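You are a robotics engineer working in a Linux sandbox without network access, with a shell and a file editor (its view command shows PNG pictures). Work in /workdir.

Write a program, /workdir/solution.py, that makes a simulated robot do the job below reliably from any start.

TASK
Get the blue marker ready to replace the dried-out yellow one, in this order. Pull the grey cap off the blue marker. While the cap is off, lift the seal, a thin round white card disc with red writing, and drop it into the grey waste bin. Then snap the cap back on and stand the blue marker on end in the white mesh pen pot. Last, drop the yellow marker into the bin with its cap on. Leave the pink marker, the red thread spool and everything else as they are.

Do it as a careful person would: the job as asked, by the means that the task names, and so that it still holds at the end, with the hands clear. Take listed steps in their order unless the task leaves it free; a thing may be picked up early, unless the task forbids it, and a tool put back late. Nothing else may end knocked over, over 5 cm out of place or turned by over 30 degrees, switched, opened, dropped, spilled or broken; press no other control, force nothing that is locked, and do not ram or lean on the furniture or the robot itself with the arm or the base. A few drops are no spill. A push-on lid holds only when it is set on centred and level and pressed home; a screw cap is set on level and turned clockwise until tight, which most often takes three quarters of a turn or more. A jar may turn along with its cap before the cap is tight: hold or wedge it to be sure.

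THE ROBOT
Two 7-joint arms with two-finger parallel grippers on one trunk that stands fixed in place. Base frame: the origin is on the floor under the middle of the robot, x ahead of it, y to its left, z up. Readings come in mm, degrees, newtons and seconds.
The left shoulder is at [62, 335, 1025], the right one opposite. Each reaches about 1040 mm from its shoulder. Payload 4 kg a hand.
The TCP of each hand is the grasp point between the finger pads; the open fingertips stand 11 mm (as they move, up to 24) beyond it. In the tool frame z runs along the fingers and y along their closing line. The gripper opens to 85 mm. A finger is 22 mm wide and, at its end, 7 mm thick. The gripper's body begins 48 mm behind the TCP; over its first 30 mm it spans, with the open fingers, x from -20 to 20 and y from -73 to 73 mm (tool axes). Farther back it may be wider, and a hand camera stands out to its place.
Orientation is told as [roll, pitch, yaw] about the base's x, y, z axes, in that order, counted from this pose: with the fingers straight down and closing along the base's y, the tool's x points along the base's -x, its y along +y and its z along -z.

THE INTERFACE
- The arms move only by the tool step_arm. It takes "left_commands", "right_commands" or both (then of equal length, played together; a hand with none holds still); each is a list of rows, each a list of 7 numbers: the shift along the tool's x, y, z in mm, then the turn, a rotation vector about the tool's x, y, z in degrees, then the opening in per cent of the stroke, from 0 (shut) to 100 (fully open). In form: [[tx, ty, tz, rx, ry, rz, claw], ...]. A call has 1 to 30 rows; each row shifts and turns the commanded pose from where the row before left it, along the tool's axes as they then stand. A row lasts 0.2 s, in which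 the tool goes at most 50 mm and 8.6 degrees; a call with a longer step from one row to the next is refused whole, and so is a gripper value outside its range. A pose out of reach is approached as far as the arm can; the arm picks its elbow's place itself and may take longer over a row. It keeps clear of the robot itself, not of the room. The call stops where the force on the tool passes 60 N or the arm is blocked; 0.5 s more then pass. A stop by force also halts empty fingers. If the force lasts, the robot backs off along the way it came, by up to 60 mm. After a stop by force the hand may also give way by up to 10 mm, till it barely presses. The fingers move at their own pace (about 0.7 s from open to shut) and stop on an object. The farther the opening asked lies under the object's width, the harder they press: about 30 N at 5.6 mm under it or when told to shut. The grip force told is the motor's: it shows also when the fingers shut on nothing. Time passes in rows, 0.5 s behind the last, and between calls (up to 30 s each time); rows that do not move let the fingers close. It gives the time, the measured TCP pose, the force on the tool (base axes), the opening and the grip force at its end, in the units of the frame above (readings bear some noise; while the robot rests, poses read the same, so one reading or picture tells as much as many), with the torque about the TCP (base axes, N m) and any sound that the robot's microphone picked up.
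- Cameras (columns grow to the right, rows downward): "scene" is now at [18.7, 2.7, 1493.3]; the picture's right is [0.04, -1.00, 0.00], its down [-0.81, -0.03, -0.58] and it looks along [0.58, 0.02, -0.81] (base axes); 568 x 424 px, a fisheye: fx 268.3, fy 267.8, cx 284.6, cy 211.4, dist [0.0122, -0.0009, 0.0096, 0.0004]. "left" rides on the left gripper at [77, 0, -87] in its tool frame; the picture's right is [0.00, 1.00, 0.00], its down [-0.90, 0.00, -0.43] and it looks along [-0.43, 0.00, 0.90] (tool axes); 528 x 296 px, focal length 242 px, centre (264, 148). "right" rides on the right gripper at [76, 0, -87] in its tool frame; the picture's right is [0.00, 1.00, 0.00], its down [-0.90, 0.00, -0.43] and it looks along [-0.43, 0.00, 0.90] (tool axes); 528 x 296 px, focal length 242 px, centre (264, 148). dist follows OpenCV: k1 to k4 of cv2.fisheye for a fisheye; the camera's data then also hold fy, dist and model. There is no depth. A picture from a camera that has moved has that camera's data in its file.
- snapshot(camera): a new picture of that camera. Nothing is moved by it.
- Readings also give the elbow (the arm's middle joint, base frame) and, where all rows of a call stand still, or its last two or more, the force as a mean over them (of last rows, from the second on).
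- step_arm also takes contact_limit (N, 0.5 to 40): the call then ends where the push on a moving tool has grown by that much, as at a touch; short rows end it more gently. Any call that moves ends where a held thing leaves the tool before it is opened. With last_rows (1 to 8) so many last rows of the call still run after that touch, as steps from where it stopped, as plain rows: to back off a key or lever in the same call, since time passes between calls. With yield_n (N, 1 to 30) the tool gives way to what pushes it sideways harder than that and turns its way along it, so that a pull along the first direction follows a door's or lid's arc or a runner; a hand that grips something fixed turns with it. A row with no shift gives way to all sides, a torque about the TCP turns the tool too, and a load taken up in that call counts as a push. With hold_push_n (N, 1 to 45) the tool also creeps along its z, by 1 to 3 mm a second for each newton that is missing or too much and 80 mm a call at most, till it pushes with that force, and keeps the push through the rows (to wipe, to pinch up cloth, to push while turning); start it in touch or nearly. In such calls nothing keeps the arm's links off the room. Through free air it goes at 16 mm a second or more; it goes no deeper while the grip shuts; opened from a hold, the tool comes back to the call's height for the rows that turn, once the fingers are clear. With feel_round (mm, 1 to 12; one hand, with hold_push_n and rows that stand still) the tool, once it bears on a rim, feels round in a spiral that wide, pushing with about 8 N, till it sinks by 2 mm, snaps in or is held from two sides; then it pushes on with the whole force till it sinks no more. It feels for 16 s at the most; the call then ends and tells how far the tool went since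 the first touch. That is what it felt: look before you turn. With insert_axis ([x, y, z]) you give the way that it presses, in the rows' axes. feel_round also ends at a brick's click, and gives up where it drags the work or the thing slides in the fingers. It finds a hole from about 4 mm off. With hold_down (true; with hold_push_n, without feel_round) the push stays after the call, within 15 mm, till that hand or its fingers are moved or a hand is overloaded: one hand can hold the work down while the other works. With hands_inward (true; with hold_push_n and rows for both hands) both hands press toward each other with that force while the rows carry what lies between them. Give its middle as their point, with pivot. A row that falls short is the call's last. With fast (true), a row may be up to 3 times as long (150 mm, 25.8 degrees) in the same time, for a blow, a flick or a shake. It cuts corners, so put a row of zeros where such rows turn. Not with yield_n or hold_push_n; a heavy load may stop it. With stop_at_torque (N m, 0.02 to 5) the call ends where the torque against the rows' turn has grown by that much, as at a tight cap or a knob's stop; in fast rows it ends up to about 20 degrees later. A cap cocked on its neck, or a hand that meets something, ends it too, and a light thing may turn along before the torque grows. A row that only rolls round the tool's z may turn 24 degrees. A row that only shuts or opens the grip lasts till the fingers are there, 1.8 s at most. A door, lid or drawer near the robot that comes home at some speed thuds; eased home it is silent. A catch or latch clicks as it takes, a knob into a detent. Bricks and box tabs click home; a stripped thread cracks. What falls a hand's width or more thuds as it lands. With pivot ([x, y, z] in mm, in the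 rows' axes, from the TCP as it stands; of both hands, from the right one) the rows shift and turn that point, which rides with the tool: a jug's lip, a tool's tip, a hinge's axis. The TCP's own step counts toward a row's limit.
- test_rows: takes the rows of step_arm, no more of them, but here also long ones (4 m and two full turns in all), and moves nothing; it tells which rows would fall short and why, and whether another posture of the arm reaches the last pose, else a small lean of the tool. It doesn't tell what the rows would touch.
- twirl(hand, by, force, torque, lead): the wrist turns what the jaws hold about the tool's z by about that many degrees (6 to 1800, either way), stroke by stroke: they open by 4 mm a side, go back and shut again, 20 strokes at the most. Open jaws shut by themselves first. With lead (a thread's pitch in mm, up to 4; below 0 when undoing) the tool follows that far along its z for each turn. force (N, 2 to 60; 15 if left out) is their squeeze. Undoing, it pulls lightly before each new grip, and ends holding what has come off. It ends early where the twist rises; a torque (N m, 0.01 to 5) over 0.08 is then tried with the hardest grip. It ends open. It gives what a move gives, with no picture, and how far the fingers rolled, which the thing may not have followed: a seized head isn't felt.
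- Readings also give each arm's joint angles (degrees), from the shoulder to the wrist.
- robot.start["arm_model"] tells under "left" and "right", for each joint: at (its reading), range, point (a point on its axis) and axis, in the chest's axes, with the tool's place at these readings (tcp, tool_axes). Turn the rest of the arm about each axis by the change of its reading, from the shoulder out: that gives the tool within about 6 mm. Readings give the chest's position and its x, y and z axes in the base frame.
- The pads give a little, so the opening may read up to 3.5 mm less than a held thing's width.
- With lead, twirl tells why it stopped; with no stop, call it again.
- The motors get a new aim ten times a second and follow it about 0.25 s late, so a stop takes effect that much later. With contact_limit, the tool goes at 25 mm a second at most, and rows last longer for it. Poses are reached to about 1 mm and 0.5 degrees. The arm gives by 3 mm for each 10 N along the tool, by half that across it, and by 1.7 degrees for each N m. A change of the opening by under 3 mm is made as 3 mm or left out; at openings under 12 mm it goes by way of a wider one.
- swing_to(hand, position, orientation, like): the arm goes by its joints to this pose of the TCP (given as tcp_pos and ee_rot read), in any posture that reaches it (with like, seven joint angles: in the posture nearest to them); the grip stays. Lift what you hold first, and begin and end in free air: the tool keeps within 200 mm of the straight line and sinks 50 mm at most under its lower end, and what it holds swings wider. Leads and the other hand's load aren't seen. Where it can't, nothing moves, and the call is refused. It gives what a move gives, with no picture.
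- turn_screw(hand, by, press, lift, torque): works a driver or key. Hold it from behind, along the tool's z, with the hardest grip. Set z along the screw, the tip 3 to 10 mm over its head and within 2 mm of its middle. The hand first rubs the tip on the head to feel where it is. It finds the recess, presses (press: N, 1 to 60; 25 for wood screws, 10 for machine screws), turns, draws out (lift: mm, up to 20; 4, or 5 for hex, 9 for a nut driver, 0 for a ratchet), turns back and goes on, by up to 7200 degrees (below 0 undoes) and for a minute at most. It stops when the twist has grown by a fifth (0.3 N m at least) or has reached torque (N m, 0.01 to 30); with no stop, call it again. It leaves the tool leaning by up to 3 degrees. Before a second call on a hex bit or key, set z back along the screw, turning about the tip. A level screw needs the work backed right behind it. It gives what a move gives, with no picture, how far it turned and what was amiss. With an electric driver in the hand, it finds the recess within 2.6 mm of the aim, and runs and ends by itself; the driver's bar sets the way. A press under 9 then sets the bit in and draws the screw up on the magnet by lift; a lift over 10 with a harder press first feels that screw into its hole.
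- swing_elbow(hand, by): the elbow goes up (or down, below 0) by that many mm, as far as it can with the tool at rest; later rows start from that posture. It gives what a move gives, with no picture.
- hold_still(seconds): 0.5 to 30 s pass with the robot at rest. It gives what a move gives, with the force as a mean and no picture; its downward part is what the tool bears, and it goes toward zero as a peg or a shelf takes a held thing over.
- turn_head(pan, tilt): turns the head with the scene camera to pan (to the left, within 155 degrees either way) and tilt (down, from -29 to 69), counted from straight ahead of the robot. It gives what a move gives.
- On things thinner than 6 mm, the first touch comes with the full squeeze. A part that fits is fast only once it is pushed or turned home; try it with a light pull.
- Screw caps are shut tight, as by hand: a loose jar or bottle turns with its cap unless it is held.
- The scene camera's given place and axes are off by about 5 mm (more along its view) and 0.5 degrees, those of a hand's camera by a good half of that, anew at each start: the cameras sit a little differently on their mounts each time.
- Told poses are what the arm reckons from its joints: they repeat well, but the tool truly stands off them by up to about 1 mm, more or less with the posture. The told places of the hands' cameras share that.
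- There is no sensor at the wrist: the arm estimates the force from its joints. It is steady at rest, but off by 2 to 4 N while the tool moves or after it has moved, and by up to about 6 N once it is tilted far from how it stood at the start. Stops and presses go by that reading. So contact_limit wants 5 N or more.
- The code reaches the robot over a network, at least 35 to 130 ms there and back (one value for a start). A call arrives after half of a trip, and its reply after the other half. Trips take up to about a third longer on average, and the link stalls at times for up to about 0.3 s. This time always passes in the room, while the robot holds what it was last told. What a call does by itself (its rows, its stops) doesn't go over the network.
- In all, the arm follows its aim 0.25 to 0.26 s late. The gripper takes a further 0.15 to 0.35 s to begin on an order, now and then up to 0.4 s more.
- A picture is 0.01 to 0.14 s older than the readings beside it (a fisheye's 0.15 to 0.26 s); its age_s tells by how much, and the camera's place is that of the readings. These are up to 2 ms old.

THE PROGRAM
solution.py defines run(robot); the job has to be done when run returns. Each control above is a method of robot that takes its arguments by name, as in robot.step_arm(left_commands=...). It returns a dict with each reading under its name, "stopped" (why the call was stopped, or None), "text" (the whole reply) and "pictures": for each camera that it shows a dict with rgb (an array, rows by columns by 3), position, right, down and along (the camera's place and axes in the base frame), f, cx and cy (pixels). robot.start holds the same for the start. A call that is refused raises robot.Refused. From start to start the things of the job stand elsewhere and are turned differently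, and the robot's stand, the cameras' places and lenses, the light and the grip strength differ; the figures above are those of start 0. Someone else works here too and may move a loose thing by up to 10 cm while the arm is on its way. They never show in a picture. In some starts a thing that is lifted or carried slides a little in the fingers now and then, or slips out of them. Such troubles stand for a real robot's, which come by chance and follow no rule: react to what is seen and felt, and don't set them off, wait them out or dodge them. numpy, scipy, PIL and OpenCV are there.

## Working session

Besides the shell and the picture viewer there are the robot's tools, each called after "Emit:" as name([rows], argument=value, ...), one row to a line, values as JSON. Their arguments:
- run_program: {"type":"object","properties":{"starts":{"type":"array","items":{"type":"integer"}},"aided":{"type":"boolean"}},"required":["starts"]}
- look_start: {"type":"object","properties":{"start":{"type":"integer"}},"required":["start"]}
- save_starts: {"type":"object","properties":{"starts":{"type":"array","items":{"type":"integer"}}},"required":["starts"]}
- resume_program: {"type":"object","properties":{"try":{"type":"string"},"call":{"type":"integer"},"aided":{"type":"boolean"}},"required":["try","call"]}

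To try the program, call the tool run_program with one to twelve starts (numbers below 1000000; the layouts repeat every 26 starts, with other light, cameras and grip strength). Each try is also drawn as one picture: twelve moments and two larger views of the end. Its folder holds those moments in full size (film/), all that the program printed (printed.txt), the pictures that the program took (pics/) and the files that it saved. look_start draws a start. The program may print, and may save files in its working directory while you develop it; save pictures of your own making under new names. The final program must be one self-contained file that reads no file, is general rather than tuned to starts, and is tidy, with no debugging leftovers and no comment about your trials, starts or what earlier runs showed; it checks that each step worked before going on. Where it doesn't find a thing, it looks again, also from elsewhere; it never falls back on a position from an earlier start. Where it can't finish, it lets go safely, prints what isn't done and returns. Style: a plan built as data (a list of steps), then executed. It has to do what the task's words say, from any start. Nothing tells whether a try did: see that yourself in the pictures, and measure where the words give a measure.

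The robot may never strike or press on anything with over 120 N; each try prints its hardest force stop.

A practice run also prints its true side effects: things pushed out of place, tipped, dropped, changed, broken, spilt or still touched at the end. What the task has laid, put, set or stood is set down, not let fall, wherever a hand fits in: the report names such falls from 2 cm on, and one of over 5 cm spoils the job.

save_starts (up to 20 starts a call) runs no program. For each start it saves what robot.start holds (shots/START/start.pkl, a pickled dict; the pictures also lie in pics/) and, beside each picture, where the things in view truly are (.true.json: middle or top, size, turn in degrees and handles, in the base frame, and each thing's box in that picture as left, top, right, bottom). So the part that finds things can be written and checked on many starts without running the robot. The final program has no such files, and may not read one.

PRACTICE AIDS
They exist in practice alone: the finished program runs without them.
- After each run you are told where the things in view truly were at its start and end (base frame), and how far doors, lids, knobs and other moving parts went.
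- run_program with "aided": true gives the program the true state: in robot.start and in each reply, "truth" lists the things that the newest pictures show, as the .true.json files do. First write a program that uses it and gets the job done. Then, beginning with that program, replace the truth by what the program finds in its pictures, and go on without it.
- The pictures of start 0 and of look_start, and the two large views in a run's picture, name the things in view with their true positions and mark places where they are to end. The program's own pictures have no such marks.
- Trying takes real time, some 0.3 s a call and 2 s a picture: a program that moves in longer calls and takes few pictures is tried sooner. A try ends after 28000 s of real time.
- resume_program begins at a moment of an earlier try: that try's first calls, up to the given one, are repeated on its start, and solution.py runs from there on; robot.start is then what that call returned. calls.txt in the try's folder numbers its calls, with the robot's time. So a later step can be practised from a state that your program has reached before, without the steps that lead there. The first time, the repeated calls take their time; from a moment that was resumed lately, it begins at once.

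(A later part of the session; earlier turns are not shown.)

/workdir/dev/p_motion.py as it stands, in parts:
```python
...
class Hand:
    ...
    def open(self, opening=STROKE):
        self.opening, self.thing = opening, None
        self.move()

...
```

Emit:
run_program(starts=[400,401,402,403,404,405,406,407,408,409,410,411])

```text
start 400: the program ran to its end; ended at 149 s after 127 calls; force stops 0; side effects: none; picture: runs/036_start400/film.png
truly, at the start (base frame, mm): marker middle [600.0, -202.0, 768.0], turned -90.0 degrees; round greeting topper middle [600.0, -60.0, 803.0], turned -90.0 degrees; pen pot top [506.0, -520.0, 764.0], turned 114.0 degrees; marker middle [580.0, 38.0, 768.0], turned -90.0 degrees; waste bin middle [552.0, 284.0, 895.0], turned 90.0 degrees
truly, at the end (base frame, mm): marker middle [507.0, -520.0, 829.0], turned 88.0 degrees; round greeting topper middle [562.0, 309.0, 764.0], turned -112.0 degrees; bin top [552.0, 284.0, 764.0], turned 90.0 degrees; pen pot top [506.0, -520.0, 764.0], turned 114.0 degrees; marker middle [561.0, 282.0, 772.0], turned -96.0 degrees; marker cap middle [507.0, -520.0, 886.0], turned 88.0 degrees; waste bin middle [552.0, 284.0, 895.0], turned 90.0 degrees; pen pot middle [506.0, -520.0, 809.0], turned 114.0 degrees
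truly, parts that move: gift box lip turns from 0 (shut) to 36 (open) degrees: -0 at the start, -0 to -0 on the way, -0 at the end; tapered flap turns from 90 (shut) to -2 (open) degrees: -2 at the start, -2 to -2 on the way, -2 at the end; gift box side turns from 0 (shut) to 10 (open) degrees: 0 at the start, 0 to 0 on the way, 0 at the end; square flap turns from 90 (shut) to 6 (open) degrees: 6 at the start, 6 to 6 on the way, 6 at the end; rhinestone pack end turns from -30 (shut) to 30 (open) degrees: 16.5 at the start, 16.5 to 16.5 on the way, 16.5 at the end; gift box lip turns from 0 (shut) to 36 (open) degrees: -0 at the start, -0 to -0 on the way, -0 at the end; gift box lip turns from 0 (shut) to 36 (open) degrees: -0 at the start, -0 to -0 on the way, -0 at the end; card blank front turns from 0 (shut) to 150 (open) degrees: 30 at the start, 30 to 30 on the way, 30 at the end
The job is done.

start 401: the program ran to its end; ended at 199 s after 152 calls; force stops 0; side effects: none; picture: runs/036_start401/film.png
truly, at the start (base frame, mm): marker middle [550.0, -152.0, 768.0], turned -90.0 degrees; round greeting topper middle [550.0, -10.0, 803.0], turned -90.0 degrees; pen pot top [622.0, -380.0, 764.0], turned 112.0 degrees; marker middle [530.0, 88.0, 768.0], turned -90.0 degrees; waste bin middle [467.0, 322.0, 895.0], turned 173.0 degrees
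truly, at the end (base frame, mm): marker middle [622.0, -380.0, 829.0], turned 105.0 degrees; round greeting topper middle [450.0, 344.0, 764.0], turned -103.0 degrees; bin top [467.0, 322.0, 764.0], turned 173.0 degrees; pen pot top [622.0, -380.0, 764.0], turned 112.0 degrees; marker middle [521.0, 319.0, 772.0], turned 174.0 degrees; marker cap middle [622.0, -380.0, 886.0], turned 106.0 degrees; waste bin middle [467.0, 322.0, 895.0], turned 173.0 degrees; pen pot middle [622.0, -380.0, 809.0], turned 112.0 degrees
truly, parts that move: gift box lip turns from 0 (shut) to 36 (open) degrees: -0 at the start, -0 to -0 on the way, -0 at the end; tapered flap turns from 90 (shut) to -2 (open) degrees: -2 at the start, -2 to -2 on the way, -2 at the end; square flap turns from 90 (shut) to 6 (open) degrees: 6 at the start, 6 to 6 on the way, 6 at the end; gift box side turns from 0 (shut) to 10 (open) degrees: 0 at the start, 0 to 0 on the way, 0 at the end; rhinestone pack end turns from -30 (shut) to 30 (open) degrees: 16.5 at the start, 16.5 to 16.5 on the way, 16.5 at the end; gift box lip turns from 0 (shut) to 36 (open) degrees: -0 at the start, -0 to -0 on the way, -0 at the end; gift box lip turns from 0 (shut) to 36 (open) degrees: -0 at the start, -0 to -0 on the way, -0 at the end; card blank front turns from 0 (shut) to 150 (open) degrees: 30 at the start, 30 to 30 on the way, 30 at the end
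The job is done.

start 402: the program ran to its end; ended at 145 s after 134 calls; force stops 0; side effects: none; picture: runs/036_start402/film.png
truly, at the start (base frame, mm): marker middle [600.0, -102.0, 768.0], turned -90.0 degrees; round greeting topper middle [600.0, 40.0, 803.0], turned -90.0 degrees; pen pot top [588.0, -411.0, 764.0], turned -15.0 degrees; marker middle [580.0, 138.0, 768.0], turned -90.0 degrees; waste bin middle [529.0, 345.0, 895.0], turned -95.0 degrees
truly, at the end (base frame, mm): marker middle [591.0, -415.0, 829.0], turned 101.0 degrees; round greeting topper middle [531.0, 372.0, 764.0], turned -100.0 degrees; bin top [529.0, 345.0, 764.0], turned -95.0 degrees; pen pot top [588.0, -411.0, 764.0], turned -15.0 degrees; marker middle [519.0, 345.0, 772.0], turned -177.0 degrees; marker cap middle [591.0, -415.0, 886.0], turned 102.0 degrees; waste bin middle [529.0, 345.0, 895.0], turned -95.0 degrees; pen pot middle [588.0, -411.0, 809.0], turned -15.0 degrees
truly, parts that move: gift box lip turns from 0 (shut) to 36 (open) degrees: -0 at the start, -0 to -0 on the way, -0 at the end; tapered flap turns from 90 (shut) to -2 (open) degrees: -2 at the start, -2 to -2 on the way, -2 at the end; gift box side turns from 0 (shut) to 10 (open) degrees: 0 at the start, 0 to 0 on the way, 0 at the end; square flap turns from 90 (shut) to 6 (open) degrees: 6 at the start, 6 to 6 on the way, 6 at the end; rhinestone pack end turns from -30 (shut) to 30 (open) degrees: 16.5 at the start, 16.5 to 16.5 on the way, 16.5 at the end; gift box lip turns from 0 (shut) to 36 (open) degrees: -0 at the start, -0 to -0 on the way, -0 at the end; gift box lip turns from 0 (shut) to 36 (open) degrees: -0 at the start, -0 to -0 on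 the way, -0 at the end; card blank front turns from 0 (shut) to 150 (open) degrees: 30 at the start, 30 to 30 on the way, 30 at the end
The job is done.

start 403: the program ran to its end; ended at 142 s after 125 calls; force stops 0; side effects: none; picture: runs/036_start403/film.png
truly, at the start (base frame, mm): marker middle [600.0, -152.0, 768.0], turned -90.0 degrees; round greeting topper middle [600.0, -10.0, 803.0], turned -90.0 degrees; pen pot top [502.0, -540.0, 764.0], turned -93.0 degrees; marker middle [580.0, 88.0, 768.0], turned -90.0 degrees
truly, at the end (base frame, mm): marker middle [504.0, -544.0, 829.0], turned 85.0 degrees; round greeting topper middle [545.0, 407.0, 764.0], turned -97.0 degrees; bin top [538.0, 381.0, 764.0], turned -32.0 degrees; pen pot top [502.0, -540.0, 764.0], turned -93.0 degrees; marker middle [544.0, 395.0, 772.0], turned -89.0 degrees; marker cap middle [504.0, -544.0, 886.0], turned 85.0 degrees; waste bin middle [538.0, 381.0, 895.0], turned -32.0 degrees; pen pot middle [502.0, -540.0, 809.0], turned -93.0 degrees
truly, parts that move: gift box lip turns from 0 (shut) to 36 (open) degrees: -0 at the start, -0 to -0 on the way, -0 at the end; tapered flap turns from 90 (shut) to -2 (open) degrees: -2 at the start, -2 to -2 on the way, -2 at the end; gift box side turns from 0 (shut) to 10 (open) degrees: 0 at the start, 0 to 0 on the way, 0 at the end; square flap turns from 90 (shut) to 6 (open) degrees: 6 at the start, 6 to 6 on the way, 6 at the end; rhinestone pack end turns from -30 (shut) to 30 (open) degrees: 16.5 at the start, 16.5 to 16.5 on the way, 16.5 at the end; gift box lip turns from 0 (shut) to 36 (open) degrees: -0 at the start, -0 to -0 on the way, -0 at the end; card blank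 front turns from 0 (shut) to 150 (open) degrees: 30 at the start, 30 to 30 on the way, 30 at the end
The job is done.

start 404: the program ran to its end; ended at 145 s after 127 calls; force stops 0; side effects: none; picture: runs/036_start404/film.png
truly, at the start (base frame, mm): marker middle [600.0, -152.0, 768.0], turned -90.0 degrees; round greeting topper middle [600.0, -10.0, 803.0], turned -90.0 degrees; pen pot top [494.0, -533.0, 764.0], turned 152.0 degrees; marker middle [580.0, 88.0, 768.0], turned -90.0 degrees
truly, at the end (base frame, mm): marker middle [496.0, -532.0, 829.0], turned 86.0 degrees; round greeting topper middle [527.0, 372.0, 764.0], turned -104.0 degrees; bin top [539.0, 346.0, 764.0], turned 17.0 degrees; pen pot top [494.0, -533.0, 764.0], turned 152.0 degrees; marker middle [546.0, 341.0, 772.0], turned -54.0 degrees; marker cap middle [496.0, -532.0, 886.0], turned 86.0 degrees; waste bin middle [539.0, 346.0, 895.0], turned 17.0 degrees; pen pot middle [494.0, -533.0, 809.0], turned 152.0 degrees
truly, parts that move: gift box lip turns from 0 (shut) to 36 (open) degrees: -0 at the start, -0 to -0 on the way, -0 at the end; tapered flap turns from 90 (shut) to -2 (open) degrees: -2 at the start, -2 to -2 on the way, -2 at the end; gift box side turns from 0 (shut) to 10 (open) degrees: 0 at the start, 0 to 0 on the way, 0 at the end; square flap turns from 90 (shut) to 6 (open) degrees: 6 at the start, 6 to 6 on the way, 6 at the end; rhinestone pack end turns from -30 (shut) to 30 (open) degrees: 16.5 at the start, 16.5 to 16.5 on the way, 16.5 at the end; gift box lip turns from 0 (shut) to 36 (open) degrees: -0 at the start, -0 to -0 on the way, -0 at the end; card blank front turns from 0 (shut) to 150 (open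) degrees: 30 at the start, 30 to 30 on the way, 30 at the end
The job is done.

start 405: the program ran to its end; ended at 172 s after 153 calls; force stops 0; side effects: none; picture: runs/036_start405/film.png
truly, at the start (base frame, mm): marker middle [600.0, -202.0, 768.0], turned -90.0 degrees; round greeting topper middle [600.0, -60.0, 803.0], turned -90.0 degrees; pen pot top [514.0, -447.0, 764.0], turned 5.0 degrees; marker middle [580.0, 38.0, 768.0], turned -90.0 degrees
truly, at the end (base frame, mm): marker middle [515.0, -452.0, 829.0], turned 98.0 degrees; round greeting topper middle [511.0, 378.0, 764.0], turned -102.0 degrees; bin top [538.0, 357.0, 764.0], turned -20.0 degrees; pen pot top [514.0, -447.0, 764.0], turned 5.0 degrees; marker middle [496.0, 360.0, 772.0], turned -127.0 degrees; marker cap middle [515.0, -452.0, 886.0], turned 97.0 degrees; waste bin middle [538.0, 357.0, 895.0], turned -20.0 degrees; pen pot middle [514.0, -447.0, 809.0], turned 5.0 degrees; marker cap middle [500.0, 303.0, 772.0], turned -127.0 degrees
truly, parts that move: gift box lip turns from 0 (shut) to 36 (open) degrees: -0 at the start, -0 to -0 on the way, -0 at the end; tapered flap turns from 90 (shut) to -2 (open) degrees: -2 at the start, -2 to -2 on the way, -2 at the end; gift box side turns from 0 (shut) to 10 (open) degrees: 0 at the start, 0 to 0 on the way, 0 at the end; square flap turns from 90 (shut) to 6 (open) degrees: 6 at the start, 6 to 6 on the way, 6 at the end; rhinestone pack end turns from -30 (shut) to 30 (open) degrees: 16.5 at the start, 16.5 to 16.5 on the way, 16.5 at the end; gift box lip turns from 0 (shut) to 36 (open) degrees: -0 at the start, -0 to -0 on the way, -0 at the end; gift box lip turns from 0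 (shut) to 36 (open) degrees: -0 at the start, -0 to -0 on the way, -0 at the end; card blank front turns from 0 (shut) to 150 (open) degrees: 30 at the start, 30 to 30 on the way, 30 at the end
Could not stand the blue marker in the pen pot: stopped in row 4 (right hand): the held thing left the tool; the commanded pose is now the measured one.
The job is done.

start 406: the program ran to its end; ended at 149 s after 127 calls; force stops 0; side effects: none; picture: runs/036_start406/film.png
truly, at the start (base frame, mm): marker middle [600.0, -202.0, 768.0], turned -90.0 degrees; round greeting topper middle [600.0, -60.0, 803.0], turned -90.0 degrees; pen pot top [670.0, -436.0, 764.0], turned 163.0 degrees; marker middle [580.0, 38.0, 768.0], turned -90.0 degrees; waste bin middle [560.0, 250.0, 895.0], turned -90.0 degrees
truly, at the end (base frame, mm): marker middle [670.0, -439.0, 829.0], turned 101.0 degrees; round greeting topper middle [518.0, 275.0, 764.0], turned -119.0 degrees; bin top [560.0, 250.0, 764.0], turned -90.0 degrees; pen pot top [670.0, -436.0, 764.0], turned 163.0 degrees; marker middle [592.0, 243.0, 772.0], turned -26.0 degrees; marker cap middle [670.0, -439.0, 886.0], turned 101.0 degrees; waste bin middle [560.0, 250.0, 895.0], turned -90.0 degrees; pen pot middle [670.0, -436.0, 809.0], turned 163.0 degrees
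truly, parts that move: gift box lip turns from 0 (shut) to 36 (open) degrees: -0 at the start, -0 to -0 on the way, -0 at the end; tapered flap turns from 90 (shut) to -2 (open) degrees: -2 at the start, -2 to -2 on the way, -2 at the end; gift box side turns from 0 (shut) to 10 (open) degrees: 0 at the start, 0 to 0 on the way, 0 at the end; square flap turns from 90 (shut) to 6 (open) degrees: 6 at the start, 6 to 6 on the way, 6 at the end; rhinestone pack end turns from -30 (shut) to 30 (open) degrees: 16.5 at the start, 16.5 to 16.5 on the way, 16.5 at the end; gift box lip turns from 0 (shut) to 36 (open) degrees: -0 at the start, -0 to -0 on the way, -0 at the end; gift box lip turns from 0 (shut) to 36 (open) degrees: -0 at the start, -0 to -0 on the way, -0 at the end
The job is done.

start 407: the program ran to its end; ended at 142 s after 127 calls; force stops 0; side effects: none; picture: runs/036_start407/film.png
truly, at the start (base frame, mm): marker middle [650.0, -202.0, 768.0], turned -90.0 degrees; round greeting topper middle [650.0, -60.0, 803.0], turned -90.0 degrees; pen pot top [592.0, -458.0, 764.0], turned -112.0 degrees; marker middle [630.0, 38.0, 768.0], turned -90.0 degrees; waste bin middle [581.0, 261.0, 895.0], turned 95.0 degrees
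truly, at the end (base frame, mm): marker middle [594.0, -463.0, 829.0], turned 96.0 degrees; round greeting topper middle [555.0, 283.0, 764.0], turned -101.0 degrees; bin top [581.0, 261.0, 764.0], turned 95.0 degrees; pen pot top [592.0, -458.0, 764.0], turned -112.0 degrees; marker middle [589.0, 268.0, 772.0], turned -98.0 degrees; marker cap middle [594.0, -463.0, 886.0], turned 97.0 degrees; waste bin middle [581.0, 261.0, 895.0], turned 95.0 degrees; pen pot middle [592.0, -458.0, 809.0], turned -112.0 degrees
truly, parts that move: gift box lip turns from 0 (shut) to 36 (open) degrees: -0 at the start, -0 to -0 on the way, -0 at the end; tapered flap turns from 90 (shut) to -2 (open) degrees: -2 at the start, -2 to -2 on the way, -2 at the end; gift box side turns from 0 (shut) to 10 (open) degrees: 0 at the start, 0 to 0 on the way, 0 at the end; square flap turns from 90 (shut) to 6 (open) degrees: 6 at the start, 6 to 6 on the way, 6 at the end; rhinestone pack end turns from -30 (shut) to 30 (open) degrees: 16.5 at the start, 16.5 to 16.5 on the way, 16.5 at the end; gift box lip turns from 0 (shut) to 36 (open) degrees: -0 at the start, -0 to -0 on the way, -0 at the end; gift box lip turns from 0 (shut) to 36 (open) degrees: -0 at the start, -0 to -0 on the way, -0 at the end; card blank front turns from 0 (shut) to 150 (open) degrees: 30 at the start, 30 to 30 on the way, 30 at the end
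The job is done.

start 408: the program ran to its end; ended at 141 s after 124 calls; force stops 0; side effects: none; picture: runs/036_start408/film.png
truly, at the start (base frame, mm): marker middle [550.0, -152.0, 768.0], turned -90.0 degrees; round greeting topper middle [550.0, -10.0, 803.0], turned -90.0 degrees; pen pot top [500.0, -533.0, 764.0], turned -116.0 degrees; marker middle [530.0, 88.0, 768.0], turned -90.0 degrees
truly, at the end (base frame, mm): marker middle [500.0, -535.0, 829.0], turned 85.0 degrees; round greeting topper middle [532.0, 352.0, 764.0], turned -106.0 degrees; bin top [521.0, 325.0, 764.0], turned -96.0 degrees; pen pot top [500.0, -533.0, 764.0], turned -116.0 degrees; marker middle [571.0, 320.0, 772.0], turned 169.0 degrees; marker cap middle [500.0, -535.0, 886.0], turned 86.0 degrees; waste bin middle [521.0, 325.0, 895.0], turned -96.0 degrees; pen pot middle [500.0, -533.0, 809.0], turned -116.0 degrees
truly, parts that move: gift box lip turns from 0 (shut) to 36 (open) degrees: -0 at the start, -0 to -0 on the way, -0 at the end; tapered flap turns from 90 (shut) to -2 (open) degrees: -2 at the start, -2 to -2 on the way, -2 at the end; gift box side turns from 0 (shut) to 10 (open) degrees: 0 at the start, 0 to 0 on the way, 0 at the end; square flap turns from 90 (shut) to 6 (open) degrees: 6 at the start, 6 to 6 on the way, 6 at the end; rhinestone pack end turns from -30 (shut) to 30 (open) degrees: 16.5 at the start, 16.5 to 16.5 on the way, 16.5 at the end; gift box lip turns from 0 (shut) to 36 (open) degrees: -0 at the start, -0 to -0 on the way, -0 at the end; gift box lip turns from 0 (shut) to 36 (open) degrees: -0 at the start, -0 to -0 on the way, -0 at the end
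The job is done.

start 409: the program ran to its end; ended at 149 s after 136 calls; force stops 0; side effects: none; picture: runs/036_start409/film.png
truly, at the start (base frame, mm): marker middle [600.0, -152.0, 768.0], turned -90.0 degrees; round greeting topper middle [600.0, -10.0, 803.0], turned -90.0 degrees; pen pot top [590.0, -502.0, 764.0], turned -109.0 degrees; marker middle [580.0, 88.0, 768.0], turned -90.0 degrees; waste bin middle [560.0, 300.0, 895.0], turned -90.0 degrees
truly, at the end (base frame, mm): marker middle [592.0, -502.0, 829.0], turned 93.0 degrees; round greeting topper middle [568.0, 325.0, 764.0], turned -109.0 degrees; bin top [560.0, 300.0, 764.0], turned -90.0 degrees; marker middle [593.0, 303.0, 772.0], turned -178.0 degrees; marker cap middle [592.0, -502.0, 886.0], turned 93.0 degrees; waste bin middle [560.0, 300.0, 895.0], turned -90.0 degrees; pen pot middle [590.0, -502.0, 809.0], turned -109.0 degrees
truly, parts that move: gift box lip turns from 0 (shut) to 36 (open) degrees: -0 at the start, -0 to -0 on the way, -0 at the end; tapered flap turns from 90 (shut) to -2 (open) degrees: -2 at the start, -2 to -2 on the way, -2 at the end; gift box side turns from 0 (shut) to 10 (open) degrees: 0 at the start, 0 to 0 on the way, 0 at the end; square flap turns from 90 (shut) to 6 (open) degrees: 6 at the start, 6 to 6 on the way, 6 at the end; rhinestone pack end turns from -30 (shut) to 30 (open) degrees: 16.5 at the start, 16.5 to 16.5 on the way, 16.5 at the end; gift box lip turns from 0 (shut) to 36 (open) degrees: -0 at the start, -0 to -0 on the way, -0 at the end; gift box lip turns from 0 (shut) to 36 (open) degrees: -0 at the start, -0 to -0 on the way, -0 at the end; card blank front turns from 0 (shut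) to 150 (open) degrees: 30 at the start, 30 to 30 on the way, 30 at the end
The job is done.

start 410: the program ran to its end; ended at 178 s after 155 calls; force stops 0; side effects: none; picture: runs/036_start410/film.png
truly, at the start (base frame, mm): marker middle [600.0, -102.0, 768.0], turned -90.0 degrees; round greeting topper middle [600.0, 40.0, 803.0], turned -90.0 degrees; pen pot top [628.0, -320.0, 764.0], turned 121.0 degrees; marker middle [580.0, 138.0, 768.0], turned -90.0 degrees
truly, at the end (base frame, mm): marker middle [626.0, -319.0, 829.0], turned 111.0 degrees; round greeting topper middle [562.0, 430.0, 764.0], turned -79.0 degrees; bin top [568.0, 402.0, 764.0], turned 86.0 degrees; marker middle [525.0, 402.0, 772.0], turned 98.0 degrees; marker cap middle [626.0, -319.0, 886.0], turned 111.0 degrees; waste bin middle [568.0, 402.0, 895.0], turned 86.0 degrees; pen pot middle [628.0, -320.0, 809.0], turned 121.0 degrees
truly, parts that move: gift box lip turns from 0 (shut) to 36 (open) degrees: -0 at the start, -0 to -0 on the way, -0 at the end; tapered flap turns from 90 (shut) to -2 (open) degrees: -2 at the start, -2 to -2 on the way, -2 at the end; square flap turns from 90 (shut) to 6 (open) degrees: 6 at the start, 6 to 6 on the way, 6 at the end; gift box side turns from 0 (shut) to 10 (open) degrees: 0 at the start, 0 to 0 on the way, 0 at the end; gift box lip turns from 0 (shut) to 36 (open) degrees: -0 at the start, -0 to -0 on the way, -0 at the end; rhinestone pack end turns from -30 (shut) to 30 (open) degrees: 16.5 at the start, 16.5 to 16.5 on the way, 16.5 at the end; gift box lip turns from 0 (shut) to 36 (open) degrees: -0 at the start, -0 to -0 on the way, -0 at the end; card blank front turns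 from 0 (shut) to 150 (open) degrees: 30 at the start, 30 to 30 on the way, 30 at the end
The job is done.

start 411: the program ran to its end; ended at 143 s after 129 calls; force stops 0; side effects: none; picture: runs/036_start411/film.png
truly, at the start (base frame, mm): marker middle [650.0, -152.0, 768.0], turned -90.0 degrees; round greeting topper middle [650.0, -10.0, 803.0], turned -90.0 degrees; pen pot top [543.0, -477.0, 764.0], turned 162.0 degrees; marker middle [630.0, 88.0, 768.0], turned -90.0 degrees
truly, at the end (base frame, mm): marker middle [544.0, -481.0, 829.0], turned 93.0 degrees; round greeting topper middle [617.0, 333.0, 764.0], turned -110.0 degrees; bin top [610.0, 300.0, 764.0], turned -90.0 degrees; pen pot top [543.0, -477.0, 764.0], turned 162.0 degrees; marker middle [614.0, 307.0, 772.0], turned -19.0 degrees; marker cap middle [544.0, -481.0, 886.0], turned 94.0 degrees; waste bin middle [610.0, 300.0, 895.0], turned -90.0 degrees; pen pot middle [543.0, -477.0, 809.0], turned 162.0 degrees
truly, parts that move: gift box lip turns from 0 (shut) to 36 (open) degrees: -0 at the start, -0 to -0 on the way, -0 at the end; tapered flap turns from 90 (shut) to -2 (open) degrees: -2 at the start, -2 to -2 on the way, -2 at the end; gift box side turns from 0 (shut) to 10 (open) degrees: 0 at the start, 0 to 0 on the way, 0 at the end; square flap turns from 90 (shut) to 6 (open) degrees: 6 at the start, 6 to 6 on the way, 6 at the end; rhinestone pack end turns from -30 (shut) to 30 (open) degrees: 16.5 at the start, 16.5 to 16.5 on the way, 16.5 at the end; gift box lip turns from 0 (shut) to 36 (open) degrees: -0 at the start, -0 to -0 on the way, -0 at the end
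The job is done.
```

```bash
cd /workdir/runs && ls 036_start405 036_start405/pics | tr '\n' ' '; cd /workdir/dev && python - <<'E'
import glob,numpy as np
from PIL import Image,ImageDraw
W=Image.new('RGB',(4*396,6*222))
for i,d in enumerate(sorted(glob.glob('/workdir/runs/036_*'))):
    for j,c in enumerate(('left','right')):
        f=sorted(glob.glob(d+f'/pics/*_{c}.png'))[-1]
        im=Image.open(f).convert('RGB').resize((396,222),Image.LANCZOS); ImageDraw.Draw(im).text((4,4),d[-3:],fill=(255,0,0))
        k=2*i+j; W.paste(im,(k%4*396,k//4*222))
W.save('/workdir/pics/a.png')
E
```

```text
036_start405: calls.txt film film.png pics printed.txt solution.py  036_start405/pics: 000_left.json 000_left.png 000_right.json 000_right.png 000_scene.json 000_scene.png 006_left.json 006_left.png 007_right.json 007_right.png 008_right.json 008_right.png 009_left.json 009_left.png 010_left.json 010_left.png 012_scene.json 012_scene.png 015_left.json 015_left.png 017_left.json 017_left.png 025_right.json 025_right.png 029_right.json 029_right.png 033_right.json 033_right.png 041_left.json 041_left.png 045_left.json 045_left.png 056_left.json 056_left.png 062_left.json 062_left.png 069_scene.json 069_scene.png 072_left.json 072_left.png 074_left.json 074_left.png 079_right.json 079_right.png 081_right.json 081_right.png 082_right.json 082_right.png 085_right.json 085_right.png 092_right.json 092_right.png 094_right.json 094_right.png 116_right.json 116_right.png 118_right.json 118_right.png 124_scene.json 124_scene.png 126_scene.json 126_scene.png 129_right.json 129_right.png 131_right.json 131_right.png 138_right.json 138_right.png 142_right.json 142_right.png 149_right.json 149_right.png 153_left.json 153_left.png 157_left.json 157_left.png 160_left.json 160_left.png 167_left.json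 167_left.png 173_left.json 173_left.png 
```

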